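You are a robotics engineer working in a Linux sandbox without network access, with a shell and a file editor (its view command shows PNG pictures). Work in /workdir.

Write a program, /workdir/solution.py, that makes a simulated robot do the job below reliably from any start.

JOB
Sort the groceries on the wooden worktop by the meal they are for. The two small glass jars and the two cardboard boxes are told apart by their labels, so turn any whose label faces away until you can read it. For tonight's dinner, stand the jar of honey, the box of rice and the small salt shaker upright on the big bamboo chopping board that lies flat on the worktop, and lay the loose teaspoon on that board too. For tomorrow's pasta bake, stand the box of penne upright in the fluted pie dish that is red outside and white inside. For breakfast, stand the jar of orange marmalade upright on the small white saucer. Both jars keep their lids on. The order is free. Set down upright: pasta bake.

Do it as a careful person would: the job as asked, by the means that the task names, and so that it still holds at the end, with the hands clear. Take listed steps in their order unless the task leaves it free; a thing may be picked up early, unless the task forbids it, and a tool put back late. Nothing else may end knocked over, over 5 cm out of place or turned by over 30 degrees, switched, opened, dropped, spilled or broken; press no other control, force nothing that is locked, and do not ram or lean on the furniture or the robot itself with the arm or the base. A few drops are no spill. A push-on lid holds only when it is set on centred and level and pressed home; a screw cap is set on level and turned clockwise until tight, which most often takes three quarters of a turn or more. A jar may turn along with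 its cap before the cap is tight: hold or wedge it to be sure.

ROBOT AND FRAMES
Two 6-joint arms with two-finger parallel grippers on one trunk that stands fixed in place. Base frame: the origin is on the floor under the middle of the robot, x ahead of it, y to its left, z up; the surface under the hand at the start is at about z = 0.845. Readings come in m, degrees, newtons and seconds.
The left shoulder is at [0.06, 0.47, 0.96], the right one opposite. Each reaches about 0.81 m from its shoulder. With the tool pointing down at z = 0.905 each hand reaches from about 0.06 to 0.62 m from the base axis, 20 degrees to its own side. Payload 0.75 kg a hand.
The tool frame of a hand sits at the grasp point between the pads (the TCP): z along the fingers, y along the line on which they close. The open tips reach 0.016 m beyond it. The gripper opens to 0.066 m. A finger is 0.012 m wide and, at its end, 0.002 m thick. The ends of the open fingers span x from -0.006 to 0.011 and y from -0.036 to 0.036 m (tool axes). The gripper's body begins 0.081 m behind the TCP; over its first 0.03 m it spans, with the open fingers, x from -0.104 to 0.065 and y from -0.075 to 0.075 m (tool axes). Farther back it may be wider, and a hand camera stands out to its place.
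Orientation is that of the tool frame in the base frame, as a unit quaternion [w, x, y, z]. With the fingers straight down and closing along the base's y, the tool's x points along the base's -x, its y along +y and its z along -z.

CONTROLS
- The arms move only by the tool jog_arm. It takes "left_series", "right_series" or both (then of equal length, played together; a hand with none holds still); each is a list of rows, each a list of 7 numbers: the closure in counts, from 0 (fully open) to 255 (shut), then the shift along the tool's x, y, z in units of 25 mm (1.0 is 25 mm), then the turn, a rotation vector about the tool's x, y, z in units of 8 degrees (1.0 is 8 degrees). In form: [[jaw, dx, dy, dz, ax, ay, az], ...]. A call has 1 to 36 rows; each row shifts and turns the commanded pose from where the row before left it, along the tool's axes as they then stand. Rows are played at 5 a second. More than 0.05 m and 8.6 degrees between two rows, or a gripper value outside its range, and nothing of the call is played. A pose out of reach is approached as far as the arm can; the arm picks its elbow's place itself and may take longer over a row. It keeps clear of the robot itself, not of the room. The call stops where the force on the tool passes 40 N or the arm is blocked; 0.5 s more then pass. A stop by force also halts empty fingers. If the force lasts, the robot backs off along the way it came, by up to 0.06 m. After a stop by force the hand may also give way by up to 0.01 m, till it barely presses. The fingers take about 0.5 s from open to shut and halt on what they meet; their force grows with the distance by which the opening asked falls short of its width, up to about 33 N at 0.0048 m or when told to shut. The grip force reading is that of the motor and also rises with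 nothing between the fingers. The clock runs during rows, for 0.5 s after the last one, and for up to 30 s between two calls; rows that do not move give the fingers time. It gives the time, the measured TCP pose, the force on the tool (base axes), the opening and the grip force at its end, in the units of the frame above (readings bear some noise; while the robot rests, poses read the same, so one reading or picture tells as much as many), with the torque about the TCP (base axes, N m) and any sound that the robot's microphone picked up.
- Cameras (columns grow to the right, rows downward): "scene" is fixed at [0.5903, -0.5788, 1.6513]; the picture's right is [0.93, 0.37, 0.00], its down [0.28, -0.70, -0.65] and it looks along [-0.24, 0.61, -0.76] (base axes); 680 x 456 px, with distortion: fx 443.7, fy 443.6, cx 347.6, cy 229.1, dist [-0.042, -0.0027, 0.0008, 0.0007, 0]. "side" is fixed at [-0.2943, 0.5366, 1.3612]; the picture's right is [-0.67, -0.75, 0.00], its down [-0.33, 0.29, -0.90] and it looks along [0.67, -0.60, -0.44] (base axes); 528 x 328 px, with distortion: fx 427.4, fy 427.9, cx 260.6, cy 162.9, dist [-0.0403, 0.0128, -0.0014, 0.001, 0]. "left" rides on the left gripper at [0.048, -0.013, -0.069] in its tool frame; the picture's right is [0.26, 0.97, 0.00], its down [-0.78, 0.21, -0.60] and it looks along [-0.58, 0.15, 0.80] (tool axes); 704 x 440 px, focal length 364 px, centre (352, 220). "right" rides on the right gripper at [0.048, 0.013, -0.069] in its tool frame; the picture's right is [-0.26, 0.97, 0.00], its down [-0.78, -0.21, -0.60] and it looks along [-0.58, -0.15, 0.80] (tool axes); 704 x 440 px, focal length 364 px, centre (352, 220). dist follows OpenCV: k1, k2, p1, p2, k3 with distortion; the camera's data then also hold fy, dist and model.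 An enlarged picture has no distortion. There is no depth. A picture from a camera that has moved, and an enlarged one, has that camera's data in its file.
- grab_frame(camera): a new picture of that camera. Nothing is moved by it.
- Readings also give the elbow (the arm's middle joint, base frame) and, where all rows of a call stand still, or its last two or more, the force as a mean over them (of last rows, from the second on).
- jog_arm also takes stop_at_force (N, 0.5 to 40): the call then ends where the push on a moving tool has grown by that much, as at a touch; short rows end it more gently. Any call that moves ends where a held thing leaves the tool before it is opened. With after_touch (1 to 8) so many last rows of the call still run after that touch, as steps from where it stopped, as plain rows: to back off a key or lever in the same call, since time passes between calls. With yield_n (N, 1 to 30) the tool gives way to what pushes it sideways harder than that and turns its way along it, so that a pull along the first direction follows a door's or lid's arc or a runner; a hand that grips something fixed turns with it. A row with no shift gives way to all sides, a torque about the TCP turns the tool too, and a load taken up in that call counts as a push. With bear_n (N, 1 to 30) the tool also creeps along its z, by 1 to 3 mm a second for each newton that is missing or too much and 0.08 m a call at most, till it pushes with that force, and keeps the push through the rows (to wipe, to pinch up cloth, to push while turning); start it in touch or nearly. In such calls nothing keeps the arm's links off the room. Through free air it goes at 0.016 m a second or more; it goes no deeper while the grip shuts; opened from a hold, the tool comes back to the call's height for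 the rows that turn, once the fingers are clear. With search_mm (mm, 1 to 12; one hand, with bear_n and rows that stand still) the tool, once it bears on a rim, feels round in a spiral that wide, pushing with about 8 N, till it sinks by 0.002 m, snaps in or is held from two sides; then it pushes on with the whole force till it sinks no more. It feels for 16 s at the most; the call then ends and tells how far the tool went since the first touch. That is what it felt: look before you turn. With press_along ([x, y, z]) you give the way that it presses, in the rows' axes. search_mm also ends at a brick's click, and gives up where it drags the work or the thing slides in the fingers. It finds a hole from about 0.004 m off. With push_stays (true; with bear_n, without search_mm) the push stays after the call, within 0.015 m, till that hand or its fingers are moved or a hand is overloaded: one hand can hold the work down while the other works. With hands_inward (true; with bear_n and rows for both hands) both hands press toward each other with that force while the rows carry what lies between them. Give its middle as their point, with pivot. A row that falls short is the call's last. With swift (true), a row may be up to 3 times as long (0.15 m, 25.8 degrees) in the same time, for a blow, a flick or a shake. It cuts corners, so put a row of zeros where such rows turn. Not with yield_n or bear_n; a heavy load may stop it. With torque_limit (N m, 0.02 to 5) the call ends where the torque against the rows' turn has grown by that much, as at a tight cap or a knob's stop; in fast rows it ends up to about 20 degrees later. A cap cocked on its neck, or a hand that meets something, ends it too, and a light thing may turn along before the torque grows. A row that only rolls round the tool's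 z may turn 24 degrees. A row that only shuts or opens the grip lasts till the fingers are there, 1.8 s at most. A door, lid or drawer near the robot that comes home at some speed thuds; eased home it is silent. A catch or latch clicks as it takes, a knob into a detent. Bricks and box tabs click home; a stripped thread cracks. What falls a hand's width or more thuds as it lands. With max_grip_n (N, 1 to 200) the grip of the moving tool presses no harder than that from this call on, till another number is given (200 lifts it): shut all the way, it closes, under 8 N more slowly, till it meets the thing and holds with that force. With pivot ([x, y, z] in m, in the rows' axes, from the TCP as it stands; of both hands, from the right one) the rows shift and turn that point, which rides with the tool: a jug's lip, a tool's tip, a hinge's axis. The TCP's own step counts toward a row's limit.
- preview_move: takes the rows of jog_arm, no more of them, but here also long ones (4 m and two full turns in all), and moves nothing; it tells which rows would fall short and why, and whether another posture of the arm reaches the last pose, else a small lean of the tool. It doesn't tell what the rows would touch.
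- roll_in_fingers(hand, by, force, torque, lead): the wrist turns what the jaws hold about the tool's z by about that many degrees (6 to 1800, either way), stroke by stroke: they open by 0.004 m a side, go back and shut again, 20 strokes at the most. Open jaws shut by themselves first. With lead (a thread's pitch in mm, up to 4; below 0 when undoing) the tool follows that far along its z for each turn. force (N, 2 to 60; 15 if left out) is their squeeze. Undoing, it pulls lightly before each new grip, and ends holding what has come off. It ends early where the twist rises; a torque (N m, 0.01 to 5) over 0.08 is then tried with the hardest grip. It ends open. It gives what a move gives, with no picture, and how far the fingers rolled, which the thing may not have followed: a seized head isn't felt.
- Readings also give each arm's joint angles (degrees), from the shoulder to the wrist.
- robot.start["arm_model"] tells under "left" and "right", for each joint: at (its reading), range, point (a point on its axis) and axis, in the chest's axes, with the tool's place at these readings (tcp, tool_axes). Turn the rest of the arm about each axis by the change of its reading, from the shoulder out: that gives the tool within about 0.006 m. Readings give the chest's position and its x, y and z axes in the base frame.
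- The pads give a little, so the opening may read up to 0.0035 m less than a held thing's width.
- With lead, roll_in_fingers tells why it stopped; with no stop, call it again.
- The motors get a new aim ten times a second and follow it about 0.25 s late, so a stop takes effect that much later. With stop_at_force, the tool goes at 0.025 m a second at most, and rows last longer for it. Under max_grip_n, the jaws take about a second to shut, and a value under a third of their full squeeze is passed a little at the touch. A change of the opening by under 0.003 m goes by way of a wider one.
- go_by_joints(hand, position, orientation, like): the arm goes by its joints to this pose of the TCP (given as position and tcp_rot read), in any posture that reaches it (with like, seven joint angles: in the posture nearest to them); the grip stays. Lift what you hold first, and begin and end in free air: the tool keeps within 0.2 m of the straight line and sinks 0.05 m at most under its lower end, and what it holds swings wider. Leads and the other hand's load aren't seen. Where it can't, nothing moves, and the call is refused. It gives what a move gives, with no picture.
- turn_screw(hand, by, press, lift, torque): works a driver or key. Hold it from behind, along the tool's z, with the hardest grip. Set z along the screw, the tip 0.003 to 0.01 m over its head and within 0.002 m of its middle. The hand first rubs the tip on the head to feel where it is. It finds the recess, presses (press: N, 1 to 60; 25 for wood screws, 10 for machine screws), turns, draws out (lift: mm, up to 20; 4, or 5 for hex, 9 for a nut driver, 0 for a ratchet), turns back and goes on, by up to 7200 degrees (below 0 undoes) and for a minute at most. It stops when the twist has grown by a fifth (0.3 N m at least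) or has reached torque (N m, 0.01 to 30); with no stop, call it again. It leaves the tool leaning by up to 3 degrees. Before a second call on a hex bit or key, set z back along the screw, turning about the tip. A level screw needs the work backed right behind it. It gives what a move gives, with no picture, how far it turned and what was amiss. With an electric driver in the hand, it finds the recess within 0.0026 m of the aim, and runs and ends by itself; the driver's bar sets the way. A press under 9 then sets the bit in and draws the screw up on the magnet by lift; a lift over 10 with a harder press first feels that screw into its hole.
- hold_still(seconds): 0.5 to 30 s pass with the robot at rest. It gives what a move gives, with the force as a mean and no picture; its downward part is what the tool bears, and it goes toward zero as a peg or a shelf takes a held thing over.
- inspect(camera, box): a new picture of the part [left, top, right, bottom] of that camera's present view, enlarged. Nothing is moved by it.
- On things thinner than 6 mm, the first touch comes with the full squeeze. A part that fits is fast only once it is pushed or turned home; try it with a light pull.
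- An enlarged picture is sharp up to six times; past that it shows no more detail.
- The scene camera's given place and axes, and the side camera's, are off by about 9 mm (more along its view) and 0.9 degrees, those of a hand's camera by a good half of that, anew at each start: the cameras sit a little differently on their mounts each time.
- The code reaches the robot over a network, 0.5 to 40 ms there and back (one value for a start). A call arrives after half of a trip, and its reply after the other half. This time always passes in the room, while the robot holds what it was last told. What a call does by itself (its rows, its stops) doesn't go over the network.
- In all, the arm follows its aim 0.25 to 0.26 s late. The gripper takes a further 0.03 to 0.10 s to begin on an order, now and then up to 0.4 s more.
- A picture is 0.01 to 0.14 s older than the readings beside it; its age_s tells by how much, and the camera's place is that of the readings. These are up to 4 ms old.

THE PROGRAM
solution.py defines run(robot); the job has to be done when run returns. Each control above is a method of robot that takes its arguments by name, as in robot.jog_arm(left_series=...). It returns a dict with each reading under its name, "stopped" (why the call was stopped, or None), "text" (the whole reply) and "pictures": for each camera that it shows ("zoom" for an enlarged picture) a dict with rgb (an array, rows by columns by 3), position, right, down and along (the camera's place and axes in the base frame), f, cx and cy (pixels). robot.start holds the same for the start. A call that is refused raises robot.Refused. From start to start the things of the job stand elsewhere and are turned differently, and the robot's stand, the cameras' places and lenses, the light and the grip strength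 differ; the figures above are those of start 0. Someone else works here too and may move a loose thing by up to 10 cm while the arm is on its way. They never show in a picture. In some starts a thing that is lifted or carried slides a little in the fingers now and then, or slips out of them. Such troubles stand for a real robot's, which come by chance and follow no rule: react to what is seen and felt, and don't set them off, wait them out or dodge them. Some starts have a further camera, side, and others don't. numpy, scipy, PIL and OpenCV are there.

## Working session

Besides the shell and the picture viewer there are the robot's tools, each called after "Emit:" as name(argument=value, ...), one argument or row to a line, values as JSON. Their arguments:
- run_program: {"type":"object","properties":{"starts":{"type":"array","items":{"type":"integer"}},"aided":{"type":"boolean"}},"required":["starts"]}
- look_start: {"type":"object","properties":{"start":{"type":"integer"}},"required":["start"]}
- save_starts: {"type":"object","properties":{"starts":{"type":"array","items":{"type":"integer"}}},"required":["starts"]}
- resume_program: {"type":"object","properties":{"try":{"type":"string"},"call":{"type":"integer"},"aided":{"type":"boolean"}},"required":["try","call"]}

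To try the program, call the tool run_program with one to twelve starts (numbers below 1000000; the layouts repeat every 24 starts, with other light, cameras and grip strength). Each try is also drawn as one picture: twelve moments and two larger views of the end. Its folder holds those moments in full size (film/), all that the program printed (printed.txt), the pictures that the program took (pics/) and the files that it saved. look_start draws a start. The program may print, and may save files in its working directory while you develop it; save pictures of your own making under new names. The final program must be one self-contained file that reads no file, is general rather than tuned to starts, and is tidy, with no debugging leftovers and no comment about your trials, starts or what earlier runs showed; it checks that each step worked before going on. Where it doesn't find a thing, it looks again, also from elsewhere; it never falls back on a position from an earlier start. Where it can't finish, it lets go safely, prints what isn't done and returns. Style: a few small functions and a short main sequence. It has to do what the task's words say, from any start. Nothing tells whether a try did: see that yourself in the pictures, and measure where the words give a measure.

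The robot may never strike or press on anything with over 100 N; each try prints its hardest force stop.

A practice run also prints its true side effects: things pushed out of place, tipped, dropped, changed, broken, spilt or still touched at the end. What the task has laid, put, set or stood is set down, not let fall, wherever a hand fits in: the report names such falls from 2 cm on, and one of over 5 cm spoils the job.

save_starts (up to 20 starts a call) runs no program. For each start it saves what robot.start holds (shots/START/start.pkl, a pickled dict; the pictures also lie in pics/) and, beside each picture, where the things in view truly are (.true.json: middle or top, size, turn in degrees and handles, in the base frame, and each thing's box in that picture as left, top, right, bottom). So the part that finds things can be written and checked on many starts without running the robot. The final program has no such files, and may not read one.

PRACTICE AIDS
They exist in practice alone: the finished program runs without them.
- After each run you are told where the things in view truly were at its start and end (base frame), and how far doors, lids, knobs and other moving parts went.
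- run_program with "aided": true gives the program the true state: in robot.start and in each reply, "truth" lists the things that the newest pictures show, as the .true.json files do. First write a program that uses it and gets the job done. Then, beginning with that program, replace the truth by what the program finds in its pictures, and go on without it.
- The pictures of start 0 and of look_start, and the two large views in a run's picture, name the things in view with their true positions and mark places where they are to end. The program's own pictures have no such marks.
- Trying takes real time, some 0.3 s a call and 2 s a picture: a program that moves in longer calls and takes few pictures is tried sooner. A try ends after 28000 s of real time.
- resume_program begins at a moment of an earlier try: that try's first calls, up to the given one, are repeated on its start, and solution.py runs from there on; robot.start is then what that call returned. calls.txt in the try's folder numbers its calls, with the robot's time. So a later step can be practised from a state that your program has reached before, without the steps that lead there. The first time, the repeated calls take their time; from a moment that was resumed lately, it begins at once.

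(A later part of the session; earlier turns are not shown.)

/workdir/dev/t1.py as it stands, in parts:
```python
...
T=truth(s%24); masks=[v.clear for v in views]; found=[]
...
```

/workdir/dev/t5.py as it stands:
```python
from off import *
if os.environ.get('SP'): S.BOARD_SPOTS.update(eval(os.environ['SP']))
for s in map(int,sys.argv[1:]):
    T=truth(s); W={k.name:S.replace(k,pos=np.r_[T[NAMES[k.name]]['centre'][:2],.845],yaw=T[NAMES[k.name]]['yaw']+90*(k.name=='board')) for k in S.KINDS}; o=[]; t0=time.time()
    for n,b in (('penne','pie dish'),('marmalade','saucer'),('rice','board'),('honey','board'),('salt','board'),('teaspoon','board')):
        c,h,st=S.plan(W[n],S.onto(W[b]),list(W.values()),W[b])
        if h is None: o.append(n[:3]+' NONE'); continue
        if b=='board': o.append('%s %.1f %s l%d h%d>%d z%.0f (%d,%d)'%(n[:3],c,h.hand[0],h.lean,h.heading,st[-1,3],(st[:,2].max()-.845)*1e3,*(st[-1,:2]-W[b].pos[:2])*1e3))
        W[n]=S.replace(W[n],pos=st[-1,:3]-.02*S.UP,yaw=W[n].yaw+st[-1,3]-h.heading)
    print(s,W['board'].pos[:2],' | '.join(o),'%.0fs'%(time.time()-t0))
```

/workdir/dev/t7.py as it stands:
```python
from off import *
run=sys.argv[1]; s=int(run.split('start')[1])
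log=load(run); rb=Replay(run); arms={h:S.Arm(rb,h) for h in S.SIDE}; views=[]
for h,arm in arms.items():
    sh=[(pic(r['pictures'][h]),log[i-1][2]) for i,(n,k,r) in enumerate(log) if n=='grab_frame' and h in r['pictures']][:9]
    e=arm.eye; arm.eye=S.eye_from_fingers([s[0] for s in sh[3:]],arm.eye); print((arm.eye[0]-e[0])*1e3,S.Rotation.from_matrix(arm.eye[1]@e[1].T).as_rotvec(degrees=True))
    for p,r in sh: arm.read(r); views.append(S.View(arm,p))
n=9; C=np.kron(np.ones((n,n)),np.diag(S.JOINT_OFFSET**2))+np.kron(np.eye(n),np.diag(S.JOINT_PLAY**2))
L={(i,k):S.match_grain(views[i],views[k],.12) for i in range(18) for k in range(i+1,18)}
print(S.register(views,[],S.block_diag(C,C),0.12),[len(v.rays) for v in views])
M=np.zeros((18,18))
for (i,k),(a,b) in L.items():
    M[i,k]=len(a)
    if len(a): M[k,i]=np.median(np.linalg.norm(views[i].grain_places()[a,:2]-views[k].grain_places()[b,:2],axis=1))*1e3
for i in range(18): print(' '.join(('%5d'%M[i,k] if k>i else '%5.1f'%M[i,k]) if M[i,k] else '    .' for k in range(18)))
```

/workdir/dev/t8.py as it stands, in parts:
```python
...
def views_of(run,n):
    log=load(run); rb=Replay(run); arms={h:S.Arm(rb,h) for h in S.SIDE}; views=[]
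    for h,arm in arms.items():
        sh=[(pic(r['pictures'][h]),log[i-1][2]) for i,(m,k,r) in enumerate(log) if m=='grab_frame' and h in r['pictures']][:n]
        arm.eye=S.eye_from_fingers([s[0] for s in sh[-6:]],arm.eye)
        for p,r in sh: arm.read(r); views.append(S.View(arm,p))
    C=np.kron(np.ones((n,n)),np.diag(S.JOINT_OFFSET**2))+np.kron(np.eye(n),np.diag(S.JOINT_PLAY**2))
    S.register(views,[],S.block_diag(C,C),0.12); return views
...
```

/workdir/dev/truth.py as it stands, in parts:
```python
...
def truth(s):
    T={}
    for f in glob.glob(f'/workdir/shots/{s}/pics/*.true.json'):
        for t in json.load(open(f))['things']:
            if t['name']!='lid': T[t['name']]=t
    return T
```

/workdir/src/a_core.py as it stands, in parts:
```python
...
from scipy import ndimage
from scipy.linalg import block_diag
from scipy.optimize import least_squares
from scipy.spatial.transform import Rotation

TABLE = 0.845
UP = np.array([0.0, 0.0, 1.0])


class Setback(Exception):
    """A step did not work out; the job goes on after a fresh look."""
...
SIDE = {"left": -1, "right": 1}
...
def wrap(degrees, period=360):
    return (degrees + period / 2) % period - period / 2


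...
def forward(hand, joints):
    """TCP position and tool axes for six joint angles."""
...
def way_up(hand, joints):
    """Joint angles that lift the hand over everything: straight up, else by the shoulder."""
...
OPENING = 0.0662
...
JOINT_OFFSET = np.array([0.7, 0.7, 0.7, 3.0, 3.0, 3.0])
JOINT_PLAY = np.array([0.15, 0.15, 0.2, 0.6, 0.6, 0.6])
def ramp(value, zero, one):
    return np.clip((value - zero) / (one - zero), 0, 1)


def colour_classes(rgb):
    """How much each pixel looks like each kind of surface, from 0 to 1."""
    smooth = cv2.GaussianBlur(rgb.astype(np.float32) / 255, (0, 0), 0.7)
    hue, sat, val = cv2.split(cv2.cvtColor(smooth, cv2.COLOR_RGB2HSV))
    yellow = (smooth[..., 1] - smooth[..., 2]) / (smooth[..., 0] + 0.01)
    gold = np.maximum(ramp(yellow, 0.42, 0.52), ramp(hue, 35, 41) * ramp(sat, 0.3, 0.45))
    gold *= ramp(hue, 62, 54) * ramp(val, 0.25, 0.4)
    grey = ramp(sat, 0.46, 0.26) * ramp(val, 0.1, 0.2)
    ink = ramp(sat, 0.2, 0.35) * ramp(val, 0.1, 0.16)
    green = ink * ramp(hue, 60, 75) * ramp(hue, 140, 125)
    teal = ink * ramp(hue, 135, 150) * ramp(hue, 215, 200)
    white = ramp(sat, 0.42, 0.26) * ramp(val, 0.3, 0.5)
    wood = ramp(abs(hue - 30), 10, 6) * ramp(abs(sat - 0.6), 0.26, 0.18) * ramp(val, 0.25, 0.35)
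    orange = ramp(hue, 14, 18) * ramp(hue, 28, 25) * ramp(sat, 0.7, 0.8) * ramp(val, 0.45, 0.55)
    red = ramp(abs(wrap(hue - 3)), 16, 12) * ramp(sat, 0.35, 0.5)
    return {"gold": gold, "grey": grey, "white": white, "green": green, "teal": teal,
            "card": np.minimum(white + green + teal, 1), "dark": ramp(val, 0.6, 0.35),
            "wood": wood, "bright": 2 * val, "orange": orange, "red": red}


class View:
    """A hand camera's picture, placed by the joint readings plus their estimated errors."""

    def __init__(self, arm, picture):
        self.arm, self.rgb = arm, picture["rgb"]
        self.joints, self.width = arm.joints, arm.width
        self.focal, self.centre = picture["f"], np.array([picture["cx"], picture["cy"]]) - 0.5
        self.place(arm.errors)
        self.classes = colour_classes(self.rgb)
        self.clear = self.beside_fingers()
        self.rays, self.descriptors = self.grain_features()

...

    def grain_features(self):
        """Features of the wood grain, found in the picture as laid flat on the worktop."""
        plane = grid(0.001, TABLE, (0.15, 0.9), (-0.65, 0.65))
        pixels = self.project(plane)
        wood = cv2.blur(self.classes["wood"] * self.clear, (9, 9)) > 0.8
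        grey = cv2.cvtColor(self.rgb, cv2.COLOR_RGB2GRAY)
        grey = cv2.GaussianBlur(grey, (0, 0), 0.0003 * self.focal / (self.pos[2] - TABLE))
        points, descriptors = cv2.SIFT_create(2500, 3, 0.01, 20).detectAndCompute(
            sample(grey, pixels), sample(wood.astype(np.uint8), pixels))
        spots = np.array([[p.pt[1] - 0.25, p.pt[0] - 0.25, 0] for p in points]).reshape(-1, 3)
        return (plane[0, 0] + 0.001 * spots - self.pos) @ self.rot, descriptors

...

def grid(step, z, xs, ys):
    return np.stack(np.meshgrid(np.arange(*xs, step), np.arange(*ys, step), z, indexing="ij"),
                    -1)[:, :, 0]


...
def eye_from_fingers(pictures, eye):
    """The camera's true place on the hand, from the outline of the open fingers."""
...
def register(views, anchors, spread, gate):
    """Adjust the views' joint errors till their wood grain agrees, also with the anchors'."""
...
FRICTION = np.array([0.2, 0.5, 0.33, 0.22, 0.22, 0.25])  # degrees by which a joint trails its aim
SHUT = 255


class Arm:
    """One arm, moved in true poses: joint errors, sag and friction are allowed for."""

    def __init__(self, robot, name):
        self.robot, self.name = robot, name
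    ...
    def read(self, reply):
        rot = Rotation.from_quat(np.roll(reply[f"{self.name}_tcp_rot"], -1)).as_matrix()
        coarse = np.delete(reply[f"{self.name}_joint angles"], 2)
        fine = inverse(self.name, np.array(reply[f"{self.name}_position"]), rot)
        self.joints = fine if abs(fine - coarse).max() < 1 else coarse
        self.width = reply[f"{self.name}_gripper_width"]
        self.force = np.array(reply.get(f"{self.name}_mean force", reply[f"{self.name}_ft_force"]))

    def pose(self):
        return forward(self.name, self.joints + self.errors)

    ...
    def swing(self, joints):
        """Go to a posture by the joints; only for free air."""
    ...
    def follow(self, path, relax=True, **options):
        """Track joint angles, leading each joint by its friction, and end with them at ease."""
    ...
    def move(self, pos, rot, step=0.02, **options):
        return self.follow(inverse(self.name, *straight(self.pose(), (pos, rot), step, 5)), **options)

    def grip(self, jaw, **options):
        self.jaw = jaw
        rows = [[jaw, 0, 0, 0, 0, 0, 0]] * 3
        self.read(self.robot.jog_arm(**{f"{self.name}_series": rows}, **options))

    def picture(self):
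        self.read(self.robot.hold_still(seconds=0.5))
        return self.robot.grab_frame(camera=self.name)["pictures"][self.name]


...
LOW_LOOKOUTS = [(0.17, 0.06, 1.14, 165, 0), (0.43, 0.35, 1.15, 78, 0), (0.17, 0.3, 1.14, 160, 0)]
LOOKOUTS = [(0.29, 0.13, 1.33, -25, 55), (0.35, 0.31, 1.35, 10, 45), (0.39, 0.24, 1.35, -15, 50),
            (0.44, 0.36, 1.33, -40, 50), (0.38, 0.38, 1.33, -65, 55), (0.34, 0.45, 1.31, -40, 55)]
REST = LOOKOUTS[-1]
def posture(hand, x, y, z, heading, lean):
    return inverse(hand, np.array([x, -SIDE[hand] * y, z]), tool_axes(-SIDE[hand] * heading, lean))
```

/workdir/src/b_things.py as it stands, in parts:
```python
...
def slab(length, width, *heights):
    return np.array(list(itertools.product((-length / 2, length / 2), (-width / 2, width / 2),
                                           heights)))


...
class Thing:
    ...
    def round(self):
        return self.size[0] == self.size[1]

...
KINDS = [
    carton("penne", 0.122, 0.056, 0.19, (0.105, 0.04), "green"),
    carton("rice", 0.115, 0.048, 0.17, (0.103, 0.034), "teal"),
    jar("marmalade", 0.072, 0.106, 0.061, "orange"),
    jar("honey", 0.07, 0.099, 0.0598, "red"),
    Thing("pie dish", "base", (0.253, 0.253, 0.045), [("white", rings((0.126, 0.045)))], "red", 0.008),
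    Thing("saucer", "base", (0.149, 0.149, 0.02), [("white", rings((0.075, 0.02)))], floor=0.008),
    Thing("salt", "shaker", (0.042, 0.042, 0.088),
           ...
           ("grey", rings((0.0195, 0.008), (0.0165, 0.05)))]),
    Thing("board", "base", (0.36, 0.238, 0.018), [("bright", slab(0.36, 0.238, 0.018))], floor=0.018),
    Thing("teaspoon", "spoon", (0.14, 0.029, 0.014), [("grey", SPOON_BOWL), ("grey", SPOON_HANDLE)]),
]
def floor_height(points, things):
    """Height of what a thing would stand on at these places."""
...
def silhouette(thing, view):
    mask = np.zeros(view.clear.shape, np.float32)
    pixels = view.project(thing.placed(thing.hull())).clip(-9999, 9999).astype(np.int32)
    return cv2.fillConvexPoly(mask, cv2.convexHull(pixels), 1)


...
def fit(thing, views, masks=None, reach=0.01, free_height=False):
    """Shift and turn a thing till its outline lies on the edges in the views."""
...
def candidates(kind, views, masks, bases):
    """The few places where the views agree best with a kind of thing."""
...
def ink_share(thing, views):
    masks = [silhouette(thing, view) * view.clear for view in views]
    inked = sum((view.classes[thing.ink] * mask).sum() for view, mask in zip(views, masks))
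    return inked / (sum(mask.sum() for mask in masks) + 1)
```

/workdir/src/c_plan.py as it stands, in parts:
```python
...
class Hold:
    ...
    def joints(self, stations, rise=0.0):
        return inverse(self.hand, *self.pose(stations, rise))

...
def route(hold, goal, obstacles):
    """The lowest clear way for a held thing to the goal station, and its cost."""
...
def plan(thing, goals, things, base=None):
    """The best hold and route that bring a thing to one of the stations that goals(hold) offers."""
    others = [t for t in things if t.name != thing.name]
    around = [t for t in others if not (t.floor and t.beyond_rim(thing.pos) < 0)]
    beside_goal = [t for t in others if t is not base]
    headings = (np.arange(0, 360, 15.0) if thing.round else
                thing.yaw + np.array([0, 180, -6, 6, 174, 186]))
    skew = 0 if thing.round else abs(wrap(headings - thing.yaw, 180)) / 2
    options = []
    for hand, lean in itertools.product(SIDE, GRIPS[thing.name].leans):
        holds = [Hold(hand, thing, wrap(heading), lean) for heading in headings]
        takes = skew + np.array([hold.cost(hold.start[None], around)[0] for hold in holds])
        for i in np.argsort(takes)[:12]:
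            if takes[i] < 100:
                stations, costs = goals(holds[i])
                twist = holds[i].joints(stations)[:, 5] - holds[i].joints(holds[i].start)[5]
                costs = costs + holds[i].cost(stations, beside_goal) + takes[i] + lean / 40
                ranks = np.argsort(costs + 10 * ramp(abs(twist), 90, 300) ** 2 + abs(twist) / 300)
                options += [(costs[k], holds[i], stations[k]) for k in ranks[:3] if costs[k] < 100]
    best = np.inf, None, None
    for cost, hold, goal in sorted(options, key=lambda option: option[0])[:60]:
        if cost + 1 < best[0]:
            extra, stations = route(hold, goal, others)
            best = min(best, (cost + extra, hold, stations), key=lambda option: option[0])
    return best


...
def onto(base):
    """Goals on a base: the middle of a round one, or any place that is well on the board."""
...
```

View /workdir/view/a.jpg

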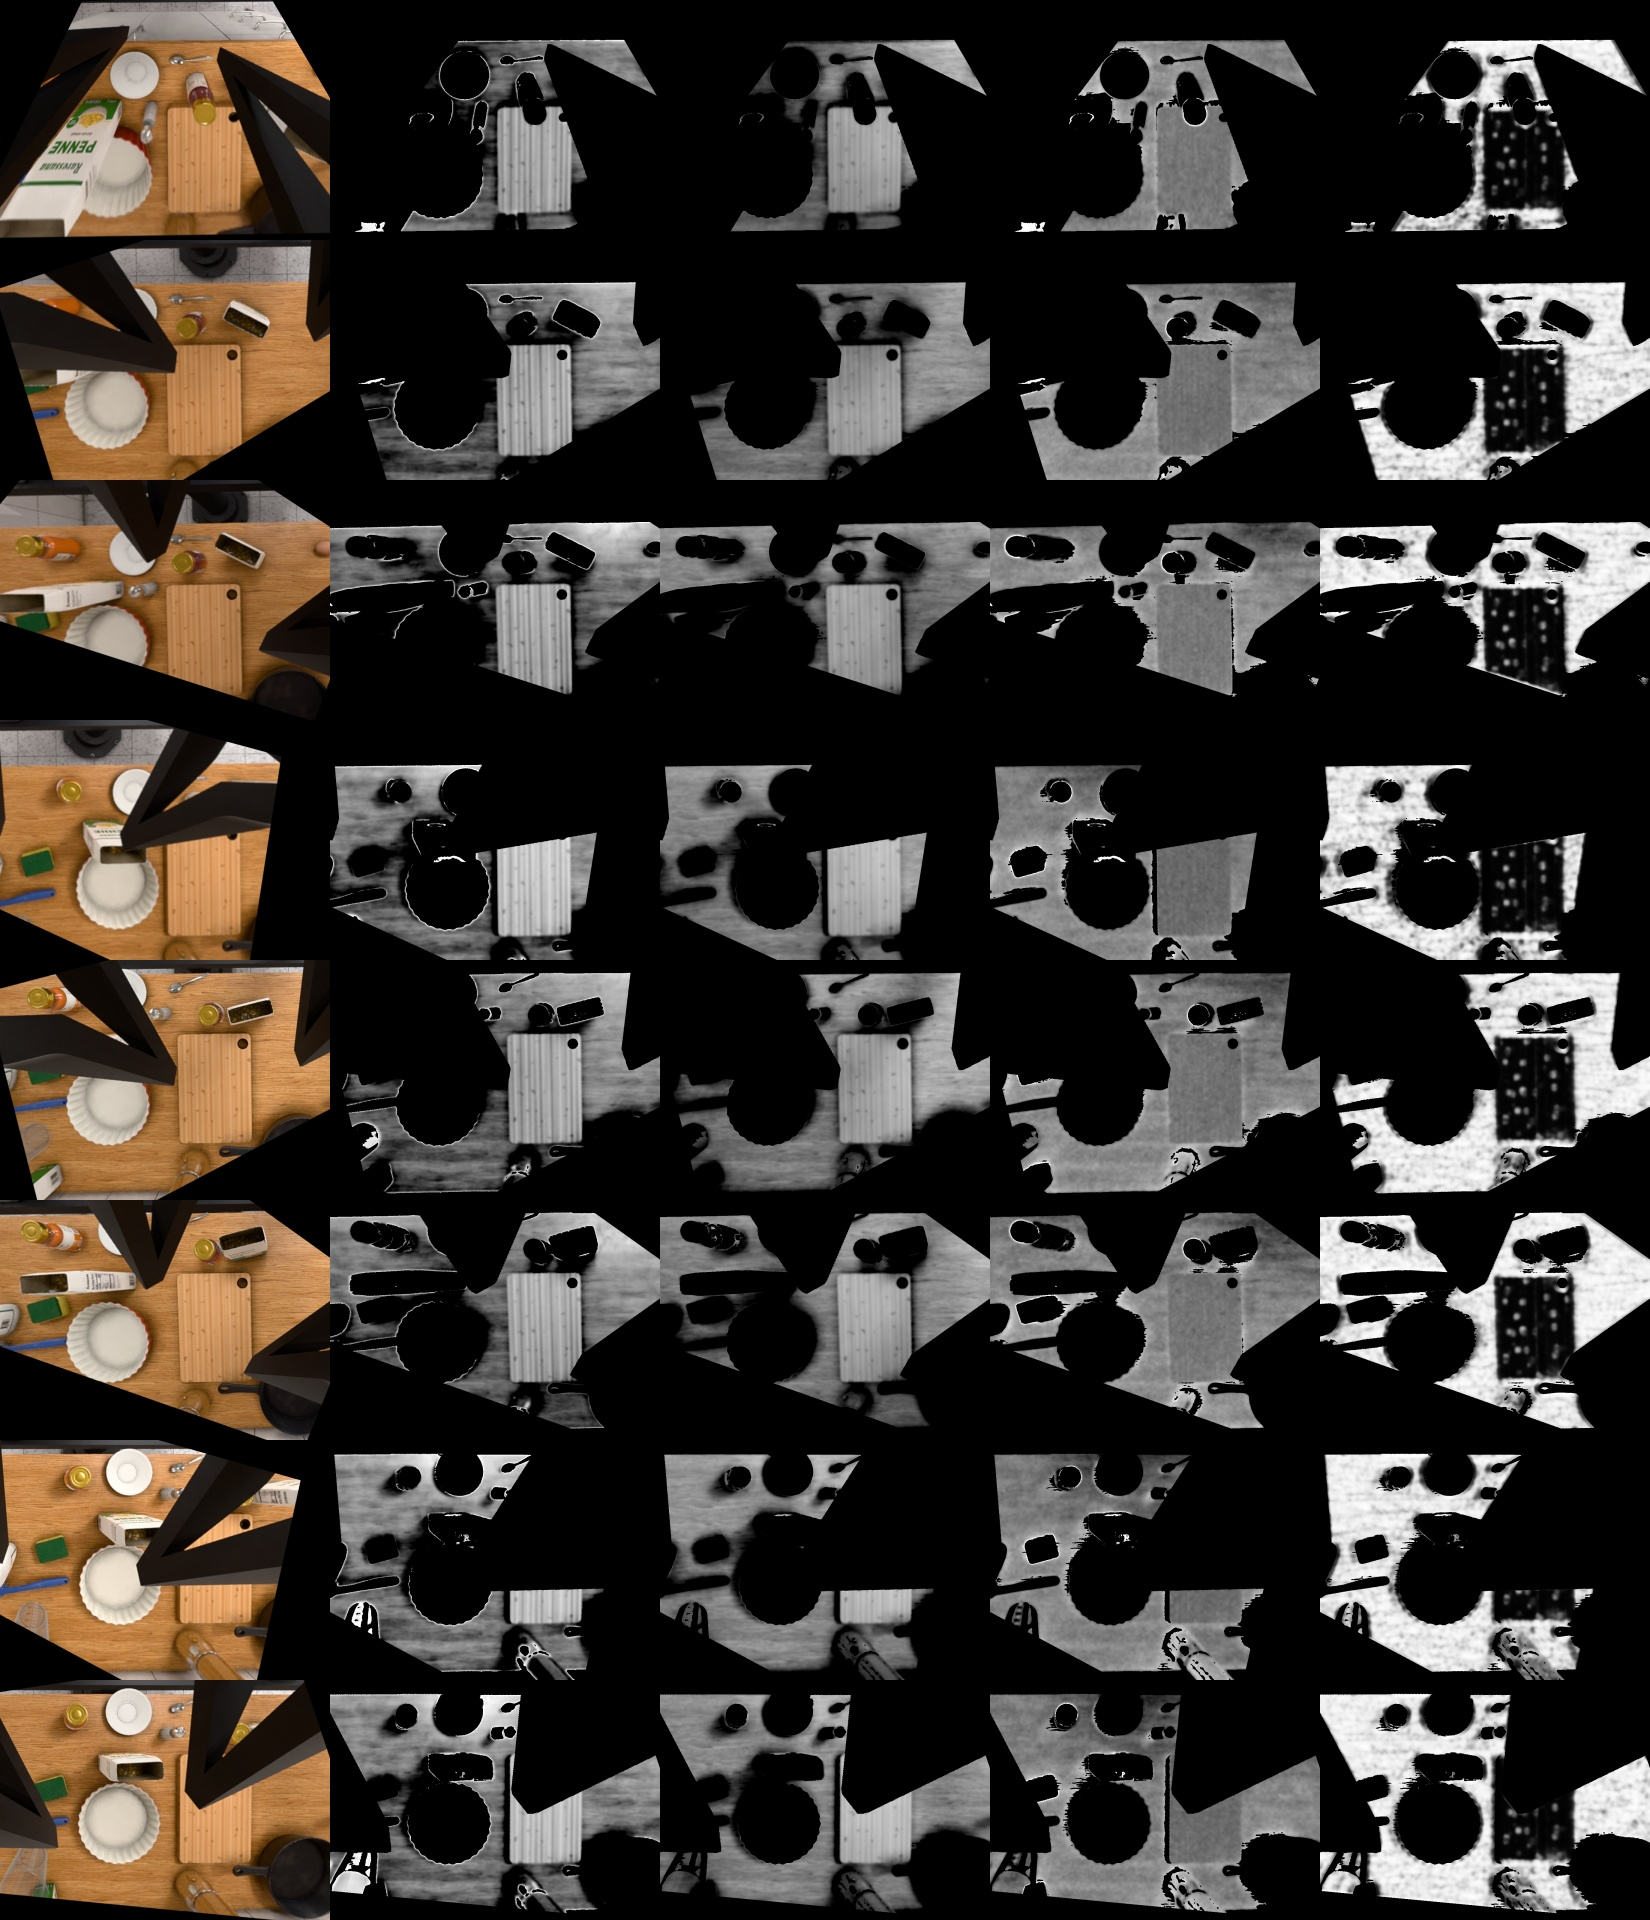

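```bash
cd /workdir; python3 - <<'E'
p='src/a_core.py'; s=open(p).read()
old=s[s.index("    def grain_features(self"):s.index("def grid(")]
new='''    def read_grain(self):
        """Lay the picture flat to find features of the wood; the board's grain runs crosswise."""
        cells = np.c_[[0, 0.001, 0], [0.001, 0, 0], [0.15, -0.65, TABLE] - self.pos]
        warp = np.c_[self.focal * np.eye(3, 2), [*self.centre, 1]] @ self.rot.T @ cells
        grey = cv2.cvtColor(self.rgb, cv2.COLOR_RGB2GRAY)
        grey = cv2.GaussianBlur(grey, (0, 0), 0.0003 * self.focal / (self.pos[2] - TABLE))
        wood = np.uint8(cv2.blur(self.classes["wood"] * self.clear, (9, 9)) > 0.8)
        grey, wood = (cv2.warpPerspective(a, np.linalg.inv(warp), (1300, 800)) for a in (grey, wood))
        ahead, aside = np.abs(np.gradient(cv2.GaussianBlur(np.float32(grey), (0, 0), 1)))
        bamboo = np.float32(cv2.GaussianBlur(np.sign(aside - ahead) * wood, (0, 0), 10) > 0)
        self.classes["bamboo"] = self.classes["wood"] * cv2.warpPerspective(
            bamboo, warp, self.clear.shape[::-1])
        points, self.descriptors = cv2.SIFT_create(2500, 3, 0.01, 20).detectAndCompute(grey, wood)
        spots = np.array([[p.pt[0] - 0.25, p.pt[1] - 0.25, 1] for p in points]).reshape(-1, 3)
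        self.rays = spots @ cells.T @ self.rot
        self.levels = TABLE + BOARD_HEIGHT * bamboo[tuple(spots[:, 1::-1].T.astype(int))]

    def grain_places(self):
        """Where the features lie, and how far away: x, y and range."""
        rays = self.rays @ self.rot.T
        rays *= (self.levels[:, None] - self.pos[2]) / rays[:, 2:]
        return np.c_[self.pos[:2] + rays[:, :2], np.linalg.norm(rays, axis=1)]


'''
s=s.replace(old,new).replace("self.rays, self.descriptors = self.grain_features()","self.read_grain()").replace("TABLE = 0.845\n","TABLE = 0.845\nBOARD_HEIGHT = 0.018\n")
open(p,'w').write(s)
p='src/b_things.py'; s=open(p).read()
s=s.replace('''    Thing("board", "base", (0.36, 0.238, 0.018), [("bright", slab(0.36, 0.238, 0.018))], floor=0.018),
''','''    Thing("board", "base", (0.36, 0.238, BOARD_HEIGHT),
          [("bamboo", slab(0.35, 0.238, BOARD_HEIGHT)), ("bright", slab(0.36, 0.238, BOARD_HEIGHT))],
          floor=BOARD_HEIGHT),
''')
open(p,'w').write(s)
E
cd dev; python3 t7.py 007_start6;  python3 t1.py 007_start6
```

```text
[-4.673  5.6    4.532] [ 0.19  -0.199 -0.107]
[ 2.625  2.008 -8.009] [-0.549 -0.193 -0.445]
11472 [871, 1330, 988, 712, 1226, 981, 1399, 1402, 1090, 903, 1131, 921, 909, 1037, 992, 1136, 1178, 764]
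    .    70   136    88   107   127    87   101    84    72     .    12    49    37    37    20     .     .
  0.3     .    24    47    43    59    86    41    57    21     .     .    27    13    13     .     .     .
  0.3   0.3     .    80   105    96   120    93   179    25     .     .    23    22    24     .     .     .
  0.4   0.5   0.4     .   116   135    79    85    87    42     .    13    89    54    46    29    27    16
  0.4   0.6   0.5   0.4     .   262   299   304   273    37     .     .    70    63    73    37     .     .
  0.4   0.3   0.4   0.3   0.4     .   167   210   180    41     .     .    68    61    60    33    18    13
  0.4   0.4   0.4   0.2   0.3   0.3     .   536   362    29     .    16    64    54    53    31    18    12
  0.4   0.4   0.4   0.3   0.4   0.3   0.3     .   346    25     .     .    66    39    43    33    15    14
  0.4   0.5   0.3   0.4   0.4   0.4   0.3   0.4     .    33     .    12    50    44    49    29    20    13
  0.5   0.5   0.4   0.6   0.5   0.7   0.7   0.8   0.5     .    37    94   100   107    88    68    67    50
    .     .     .     .     .     .     .     .     .   0.4     .    31    38    60    40    81    70    38
  1.2     .     .   0.7     .     .   0.7     .   0.6   0.5   0.6     .    48    98    86   104   107   111
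  0.4   0.5   0.3   0.4   0.5   0.6   0.5   0.6   0.4   0.4   0.6   0.6     .   170   188    96    65    44
  0.3   0.8   0.4   0.6   0.4   0.6   0.5   0.8   0.4   0.5   0.5   0.5   0.5     .   229   201   190   139
  0.5   0.9   0.5   0.4   0.5   0.6   0.6   0.5   0.4   0.5   0.6   0.7   0.5   0.5     .   167   122    69
  0.6     .     .   0.5   0.5   0.5   0.6   0.4   0.4   0.5   0.6   0.5   0.4   0.5   0.5     .   412   288
    .     .     .   0.5     .   0.7   0.6   0.5   0.5   0.5   0.5   0.5   0.5   0.5   0.5   0.4     .   251
    .     .     .   0.8     .   0.7   1.4   1.1   1.3   0.5   0.7   0.6   0.5   0.6   0.6   0.4   0.4     .
11472
[[-0.208  0.156 -0.179  0.127  1.715  1.494]
 [-0.083  0.137 -0.114 -0.343  1.761  1.425]
 [-0.231  0.157 -0.135  0.048  1.822  1.434]
 [-0.215  0.1   -0.176 -0.219  1.636  1.522]
 [-0.219  0.107 -0.169 -0.311  1.723  1.456]
 [-0.209  0.102 -0.172 -0.228  1.656  1.363]
 [-0.231  0.16  -0.129 -0.09   1.53   1.361]
 [-0.145  0.126 -0.122 -0.103  1.707  1.278]
 [-0.24   0.169 -0.145 -0.049  1.601  1.313]
 [ 0.708 -0.261  0.189 -0.909 -0.275 -2.239]
 [ 0.637 -0.265  0.269 -1.284  0.018 -2.532]
 [ 0.662 -0.305  0.05  -0.965  0.075 -2.421]
 [ 0.615 -0.271  0.068 -1.235  0.01  -2.282]
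 [ 0.551 -0.294  0.11  -1.111  0.112 -2.438]
 [ 0.547 -0.285  0.102 -1.162 -0.036 -2.499]
 [ 0.764 -0.265  0.144 -1.526 -0.111 -2.408]
 [ 0.649 -0.251  0.159 -1.3   -0.06  -2.54 ]
 [ 0.633 -0.302  0.081 -1.456  0.041 -2.515]]
penne
   cand 0.36 fit 0.32 ink 0.056 [-1.7 -4.8] -180.0
   cand 0.30 fit 0.20 ink 0.003 [-108.1  476.2] 152.5
   cand 0.18 fit 0.15 ink 0.000 [-272.7  651.8] 85.5
   cand 0.17 fit 0.12 ink 0.000 [ 147.7 -361.4] 85.4
   1.1s
rice
   cand 0.29 fit 0.60 ink 0.018 [-4.2  1. ] 0.5
   cand 0.14 fit 0.17 ink 0.094 [ 284.3 -868.5] 66.0
   cand 0.14 fit 0.17 ink 0.000 [-157.2 -800.3] 119.0
   cand 0.13 fit 0.07 ink 0.000 [-159.8  172.4] -20.0
   1.0s
marmalade
   cand 0.76 fit 0.50 ink 0.106 [-1.   0.2] -46.0
   cand 0.74 fit 0.34 ink 0.002 [ 45.8 416. ] -46.0
   cand 0.11 fit 0.08 ink 0.000 [176.  111.3] -46.0
   cand 0.11 fit 0.10 ink 0.000 [447.3 825.5] -46.0
   0.3s
honey
   cand 0.80 fit 0.46 ink 0.164 [-4.2  3. ] 29.0
   cand 0.13 fit 0.09 ink 0.002 [ 128.  -317.5] 29.0
   cand 0.11 fit 0.09 ink 0.186 [418.5 425.5] 29.0
   cand 0.09 fit 0.06 ink 0.001 [ 129.5 -514.8] 29.0
   0.3s
pie dish
   cand 0.89 fit 0.76 ink 0.025 [0.3 0.7] -1.0
   cand 0.34 fit 0.07 ink 0.000 [ -51.  -440.5] -1.0
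   cand 0.29 fit 0.02 ink 0.003 [-471.2  604.3] -1.0
   cand 0.29 fit 0.08 ink 0.006 [-243.5   75.7] -1.0
   0.3s
saucer
   cand 0.93 fit 0.76 ink 0.000 [-2.5 -0. ] 90.0
   cand 0.36 fit 0.10 ink 0.000 [-163.  -408.1] 90.0
   cand 0.32 fit 0.08 ink 0.000 [ 290.  -537.5] 90.0
   cand 0.32 fit 0.10 ink 0.000 [-166.2  541.4] 90.0
   0.2s
salt
   cand 0.48 fit 0.66 ink 0.000 [-3.2  0.5] 2.0
   cand 0.18 fit 0.03 ink 0.000 [  -1.5 -586.5] 2.0
   cand 0.17 fit 0.10 ink 0.000 [  85.  -481.5] 2.0
   cand 0.17 fit 0.03 ink 0.000 [  28.8 -587.2] 2.0
   0.5s
board
   cand 0.46 fit 0.33 ink 0.000 [-4.5  1.2] 90.3
   cand 0.38 fit 0.04 ink 0.000 [-92.8   7.7] -157.6
   cand 0.29 fit 0.13 ink 0.000 [52.5 55. ] -179.2
   cand 0.07 fit 0.02 ink 0.000 [  92.3 -468.6] -131.9
   1.0s
teaspoon
   cand 0.51 fit 0.71 ink 0.000 [-3.7  1.2] 1.0
   cand 0.20 fit 0.20 ink 0.000 [ -53.2 -612.7] 2.0
   cand 0.19 fit 0.16 ink 0.000 [-60.2 -77.7] -4.7
   cand 0.19 fit 0.16 ink 0.000 [ -58.7 -543.6] -174.8
   1.4s
```

```bash
cd /workdir; python3 - <<'E'
p='src/a_core.py'; s=open(p).read()
s=s.replace('"bright": 2 * val','"bright": 3 * val')
open(p,'w').write(s)
p='src/b_things.py'; s=open(p).read()
s=s.replace('(0.103, 0.034), "teal")','(0.103, 0.034), None)').replace('0.0598, "red")','0.0598, None)').replace('"red", 0.008)','floor=0.008)')
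s+='''

def find(views):
    """The things of the job that the views show, by name."""
    masks, found = [view.clear for view in views], {}
    for kind in KINDS:
        options = []
        for rough in candidates(kind, views, masks, [] if kind.floor else found.values()):
            thing = fit(rough, views, masks, free_height=kind.form in ("box", "jar"))
            inked = ramp(ink_share(thing, views), 0.004, 0.015) if kind.ink else 1
            options.append((max(rough.match, 0) * thing.match * inked, thing))
        score, thing = max(options, key=lambda option: option[0])
        if score > 0.06:
            found[kind.name] = thing
            if kind.name != "board":
                masks = [mask * (1 - cv2.dilate(silhouette(thing, view), np.ones((5, 5))))
                         for mask, view in zip(masks, views)]
    for thing in found.values():
        if not thing.floor:
            thing.pos[2] = floor_height(thing.pos, found.values())
    return found
'''
open(p,'w').write(s)
p='src/c_plan.py'; s=open(p).read()
s=s.replace('''            extra, stations = route(hold, goal, others)
            best = min(best, (cost + extra, hold, stations), key=lambda option: option[0])
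''','''            cost += route(hold, goal, others)[0]
            best = min(best, (cost, hold, goal), key=lambda option: option[0])
''')
open(p,'w').write(s)
E
sed -i 's/st\[-1,3\]/st[3]/g; s/st\[-1,:2\]/st[:2]/; s/st\[-1,:3\]-.02\*S.UP/st[:3]/; s/st\[:,2\].max()/S.route(h,st,[w for w in W.values() if w.name!=n])[1][:,2].max()/' dev/t5.py
cat > src/d_job.py <<'E'


# ---------------------------------------------------------------- looking

class Worktop:
    """Both arms, and what their cameras have found."""

    def __init__(self, robot):
        self.arms = {name: Arm(robot, name) for name in SIDE}
        self.anchors, self.views, self.things = [], [], {}

    def calibrate(self):
        views = []
        for arm in self.arms.values():
            shots = []
            for lookout in LOW_LOOKOUTS + LOOKOUTS:
                arm.swing(posture(arm.name, *lookout))
                shots.append((arm.picture(), arm.joints))
            arm.eye = eye_from_fingers([shot[0] for shot in shots[len(LOW_LOOKOUTS):]], arm.eye)
            views += [View(arm, *shot) for shot in shots]
        self.settle(views, JOINT_OFFSET, 0.12)
        self.anchors = self.views = views
        self.things = find(views)

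    def settle(self, views, offset, gate):
        """Place the views by the grain, and keep each arm's joint errors for its next moves."""
        same_arm = [[one.arm is other.arm for other in views] for one in views]
        spread = np.kron(same_arm, np.diag(offset**2)) + np.diag(np.tile(JOINT_PLAY**2, len(views)))
        register(views, self.anchors, spread, gate)
        for arm in {view.arm for view in views}:
            arm.errors = np.mean([view.errors for view in views if view.arm is arm], 0)

    def look(self, arm):
        view = View(arm, arm.picture(), arm.joints)
        self.settle([view], JOINT_PLAY / 2, 0.025)
        return view

    def survey(self, lookouts):
        self.views = []
        for arm, lookout in itertools.product(self.arms.values(), lookouts):
            arm.swing(posture(arm.name, *lookout))
            self.views.append(View(arm, arm.picture(), arm.joints))
        self.settle(self.views, JOINT_PLAY / 2, 0.025)
        self.things = find(self.views)

    def others(self, thing):
        return [other for other in self.things.values() if other.name != thing.name]


# ---------------------------------------------------------------- handling

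def withdraw(arm):
    path = way_up(arm.name, arm.joints + arm.errors)
    if len(path) > 1:
        arm.follow(path)
    arm.swing(posture(arm.name, *REST))
    arm.grip(0)


def line_up(top, hold):
    """Hover over a thing and correct the hand's place by close looks. Returns the new hold."""
    arm, expected = top.arms[hold.hand], hold.thing
    path = way_up(arm.name, hold.joints(hold.start, hold.grip.hover))[::-1]
    arm.swing(path[0])
    arm.grip(jaw_for(hold.grip.opening))
    if not arm.follow(path):
        raise Setback("the way down was blocked")
    for reach in (0.012, 0.005, 0.005, 0.005):
        thing = fit(hold.thing, [top.look(arm)], reach=reach)
        if thing.match < 0.2 or np.linalg.norm(thing.pos - expected.pos) > 0.015:
            raise Setback("it is not where it was seen")
        hold = replace(hold, thing=thing, heading=hold.heading + thing.yaw - hold.thing.yaw)
        pos, rot = hold.pose(hold.start, hold.grip.hover)
        if (abs((arm.pose()[0] - pos) @ rot) < [0.002, 0.0007, 0.003]).all():
            break
        arm.move(pos, rot)
    return hold


def grasp(arm, hold):
    arm.follow(hold.joints(hold.start, np.linspace(hold.grip.hover, 0, 9)[:, None]))
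    if np.linalg.norm(arm.pose()[0] - hold.pose(hold.start)[0]) > 0.005:
        raise Setback("the fingers did not get down beside it")
    arm.grip(SHUT)
    if not hold.grip.width[0] < arm.width < hold.grip.width[1]:
        raise Setback("the fingers did not close on it")
    arm.load = hold.grip.mass


def carry(arm, hold, stations):
    if not arm.follow(hold.joints(stations)) or arm.width < hold.grip.width[0]:
        raise Setback("it left the fingers")


def set_down(arm, hold, station):
    """Lower a held thing in short steps till the hand stops sinking, then let go."""
    rises = np.arange(0.008, -0.03, -0.002)
    arm.follow(hold.joints(station, np.linspace(0.02, rises[0], 5)[:, None]), relax=False)
    heights = [arm.pose()[0][2]]
    for step in zip(rises, rises[1:]):
        arm.follow(hold.joints(station, np.array(step)[:, None]), relax=False)
        heights.append(arm.pose()[0][2])
        if len(heights) > 3 and heights[-4] - heights[-1] < 0.0015:
            break
    arm.load = 0.0
    arm.move(*arm.pose())
    arm.grip(jaw_for(hold.grip.opening))
    arm.move(arm.pose()[0] + hold.grip.hover * UP, arm.pose()[1], step=0.006)


def transfer(top, hold, goal):
    arm = top.arms[hold.hand]
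    try:
        hold = line_up(top, hold)
        _, stations = route(hold, goal, top.others(hold.thing))
        if stations is None:
            raise Setback("there is no clear way for it")
        grasp(arm, hold)
        carry(arm, hold, np.vstack([np.linspace(hold.start, stations[0], 4), stations]))
        set_down(arm, hold, goal)
    finally:
        arm.load = 0.0
        arm.grip(jaw_for(hold.grip.opening))
        withdraw(arm)


# ---------------------------------------------------------------- the job

PLACES = {"penne": "pie dish", "rice": "board", "marmalade": "saucer", "honey": "board",
          "salt": "board", "teaspoon": "board"}


def run(robot):
    top = Worktop(robot)
    for arm in top.arms.values():
        withdraw(arm)
    top.calibrate()
    for name, place in PLACES.items():
        try:
            base = top.things[place]
            _, hold, goal = plan(top.things[name], onto(base), top.things.values(), base)
            if hold is None:
                raise Setback("no hand can reach it")
            transfer(top, hold, goal)
        except Setback as setback:
            print(f"{name}: {setback}")
        top.survey(LOOKOUTS[1::2])
E
python3 - <<'E'
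p='/workdir/src/a_core.py'; s=open(p).read()
s=s.replace('''    def __init__(self, arm, picture):
        self.arm, self.rgb = arm, picture["rgb"]
        self.joints, self.width = arm.joints, arm.width''','''    def __init__(self, arm, picture, joints):
        self.arm, self.rgb, self.joints, self.width = arm, picture["rgb"], joints, arm.width''')
s=s.replace('''SHUT = 255

''','''SHUT = 255


def jaw_for(opening):
    return round(SHUT * (1 - opening / OPENING))

''').replace("from scipy.linalg import block_diag\n","")
open(p,'w').write(s)
E
sed -i 's/S.View(arm,p)/S.View(arm,p,arm.joints)/' dev/t1.py dev/t7.py dev/t8.py
cat > dev/trace.py <<'E'


# ---- development tracing
_T=open('trace.txt','w',buffering=1); _L=[None]
_N={'penne':'pasta box','rice':'fragrant rice box','marmalade':'orange marmalade jar','honey':'honey jar','pie dish':'pie dish','saucer':'saucer','salt':'salt shaker','board':'bamboo chopping board','teaspoon':'teaspoon'}
def _p(*a): print('[%d p%d]'%(len(_L[0].log)-1,sum(n in('grab_frame','inspect') for n,k,r in _L[0].log)),*a,file=_T)
def _err(t):
    q=_L[0].truth.get(_N[t.name])
    return '%s %.2f '%(t.name[:5],t.match)+('e(%.0f,%.0f)'%tuple((t.pos[:2]-q['centre'][:2])*1e3) if q else '(%.0f,%.0f)'%tuple(t.pos[:2]*1e3))
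def _after(owner,name,show):
    f=owner[name] if isinstance(owner,dict) else getattr(owner,name)
    def g(*a,**k):
        r=f(*a,**k); show(r,*a,**k); return r
    owner.__setitem__(name,g) if isinstance(owner,dict) else setattr(owner,name,g)
_after(Arm,'__init__',lambda r,s,robot,n:_L.__setitem__(0,robot))
_after(globals(),'find',lambda r,v,*a:_p('FIND',len(v),' | '.join(map(_err,r.values())),'MISSING',[k.name for k in KINDS if k.name not in r]))
_after(globals(),'fit',lambda r,t,v,*a,**k:len(v)==1 and _p('  fit',_err(r),'shift',((r.pos-t.pos)*1e3).round(1),'%.1f'%(r.yaw-t.yaw),'errs',v[0].errors.round(2)))
_after(globals(),'plan',lambda r,t,*a:_p('PLAN',t.name,'%.1f'%r[0],r[1] and (r[1].hand,r[1].lean,round(r[1].heading)),r[2]))
def _sf(r,s,path,*a,**k):
    p,R=forward(s.name,path[-1]); _p('    follow',len(path),'' if r else 'HALT','at',p.round(3),'off',((s.pose()[0]-p)*1e3).round(1),'dq',(s.joints+s.errors-path[-1]).round(1),'F',s.force.round(0),'w %.1f'%(s.width*1e3))
_after(Arm,'follow',_sf)
_after(Arm,'grip',lambda r,s,j,**k:_p('    grip',j,'w %.1f'%(s.width*1e3),_L[0].last[s.name+'_grip_force'],s.pose()[0].round(4)))
E
cat > mk.sh <<'E'
#!/bin/sh
cd /workdir; cat src/*.py $1 dev/trace.py dev/wrap.py > solution.py; python3 -c "import solution"
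E
chmod +x mk.sh; ./mk.sh
```

```text
(no output)
```

Emit:
run_program(
  starts=[0],
  aided=true,
)

```text
start 0: the program ran to its end; ended at 528 s after 315 calls; force stops 1, the hardest at 40 N; side effects: jam tipped; picture: runs/008_start0/film.png
truly, at the start (base frame, m): honey jar middle [0.346, 0.219, 0.893], turned -96.0 degrees; bamboo chopping board middle [0.59, 0.22, 0.854], turned -90.0 degrees; fragrant rice box middle [0.336, 0.334, 0.93], turned -77.0 degrees; salt shaker middle [0.341, 0.06, 0.889], turned -16.0 degrees; teaspoon middle [0.239, 0.139, 0.852], turned -67.0 degrees; pasta box middle [0.433, -0.104, 0.94], turned 92.0 degrees; pie dish middle [0.622, -0.107, 0.867], turned 179.0 degrees; orange marmalade jar middle [0.293, -0.242, 0.896], turned 141.0 degrees; saucer middle [0.272, -0.069, 0.855], turned -7.0 degrees; lid middle [0.346, 0.219, 0.937], turned -96.0 degrees; lid middle [0.293, -0.242, 0.944], turned 141.0 degrees; sponge middle [0.52, -0.32, 0.861]; egg middle [0.3, 0.61, 0.866], turned -90.0 degrees
truly, at the end (base frame, m): honey jar middle [0.346, 0.219, 0.893], turned -96.0 degrees; bamboo chopping board middle [0.59, 0.22, 0.854], turned -90.0 degrees; fragrant rice box middle [0.649, 0.216, 0.948], turned -59.0 degrees; salt shaker middle [0.547, 0.154, 0.907], turned -16.0 degrees; teaspoon middle [0.469, 0.194, 0.87], turned 90.0 degrees; pasta box middle [0.625, -0.106, 0.947], turned 44.0 degrees; pie dish middle [0.622, -0.107, 0.867], turned 179.0 degrees; orange marmalade jar middle [0.443, 0.01, 0.881], turned 162.0 degrees; saucer middle [0.272, -0.069, 0.855], turned -7.0 degrees; spray bottle trigger middle [0.515, -0.458, 1.07], turned to -0.0 degrees (shut 0.0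, open 20.0); spray bottle middle [0.55, -0.47, 0.98], turned -20.0 degrees; lid middle [0.346, 0.219, 0.937], turned -96.0 degrees
truly, parts that move: spray bottle trigger turns from 0 (shut) to 20 (open) degrees: -0 at the start, -0 to -0 on the way, -0 at the end; left double base unit door turns from 0 (shut) to 108 (open) degrees: 0 at the start, 0 to 0 on the way, 0 at the end
{'stops so far': '1, the hardest at 40 N'}
   [call 274 hold_still] None {'stops so far': '1, the hardest at 40 N'}
   [call 276 jog_arm] None {'stops so far': '1, the hardest at 40 N'}
   [call 277 hold_still] None {'stops so far': '1, the hardest at 40 N'}
   [call 279 jog_arm] None {'stops so far': '1, the hardest at 40 N'}
   [call 280 jog_arm] None {'stops so far': '1, the hardest at 40 N'}
   [call 281 jog_arm] None {'stops so far': '1, the hardest at 40 N'}
   [call 282 jog_arm] None {'stops so far': '1, the hardest at 40 N'}
   [call 283 jog_arm] None {'stops so far': '1, the hardest at 40 N'}
   [call 284 jog_arm] None {'stops so far': '1, the hardest at 40 N'}
   [call 285 jog_arm] None {'stops so far': '1, the hardest at 40 N'}
   [call 286 jog_arm] None {'stops so far': '1, the hardest at 40 N'}
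   [call 287 jog_arm] None {'stops so far': '1, the hardest at 40 N'}
   [call 288 jog_arm] None {'stops so far': '1, the hardest at 40 N'}
   [call 289 jog_arm] None {'stops so far': '1, the hardest at 40 N'}
   [call 290 jog_arm] None {'stops so far': '1, the hardest at 40 N'}
   [call 291 jog_arm] None {'stops so far': '1, the hardest at 40 N'}
   [call 292 jog_arm] None {'stops so far': '1, the hardest at 40 N'}
   [call 293 jog_arm] None {'stops so far': '1, the hardest at 40 N'}
   [call 294 jog_arm] None {'stops so far': '1, the hardest at 40 N'}
   [call 295 jog_arm] None {'stops so far': '1, the hardest at 40 N'}
   [call 296 go_by_joints] None {'stops so far': '1, the hardest at 40 N'}
   [call 297 jog_arm] None {'stops so far': '1, the hardest at 40 N'}
   [call 298 go_by_joints] None {'stops so far': '1, the hardest at 40 N'}
   [call 299 hold_still] None {'stops so far': '1, the hardest at 40 N'}
   [call 301 go_by_joints] None {'stops so far': '1, the hardest at 40 N'}
   [call 302 hold_still] None {'stops so far': '1, the hardest at 40 N'}
   [call 304 go_by_joints] None {'stops so far': '1, the hardest at 40 N'}
   [call 305 hold_still] None {'stops so far': '1, the hardest at 40 N'}
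   [call 307 go_by_joints] None {'stops so far': '1, the hardest at 40 N'}
   [call 308 hold_still] None {'stops so far': '1, the hardest at 40 N'}
   [call 310 go_by_joints] None {'stops so far': '1, the hardest at 40 N'}
   [call 311 hold_still] None {'stops so far': '1, the hardest at 40 N'}
   [call 313 go_by_joints] None {'stops so far': '1, the hardest at 40 N'}
   [call 314 hold_still] None {'stops so far': '1, the hardest at 40 N'}
real s 570 cpu 96
```

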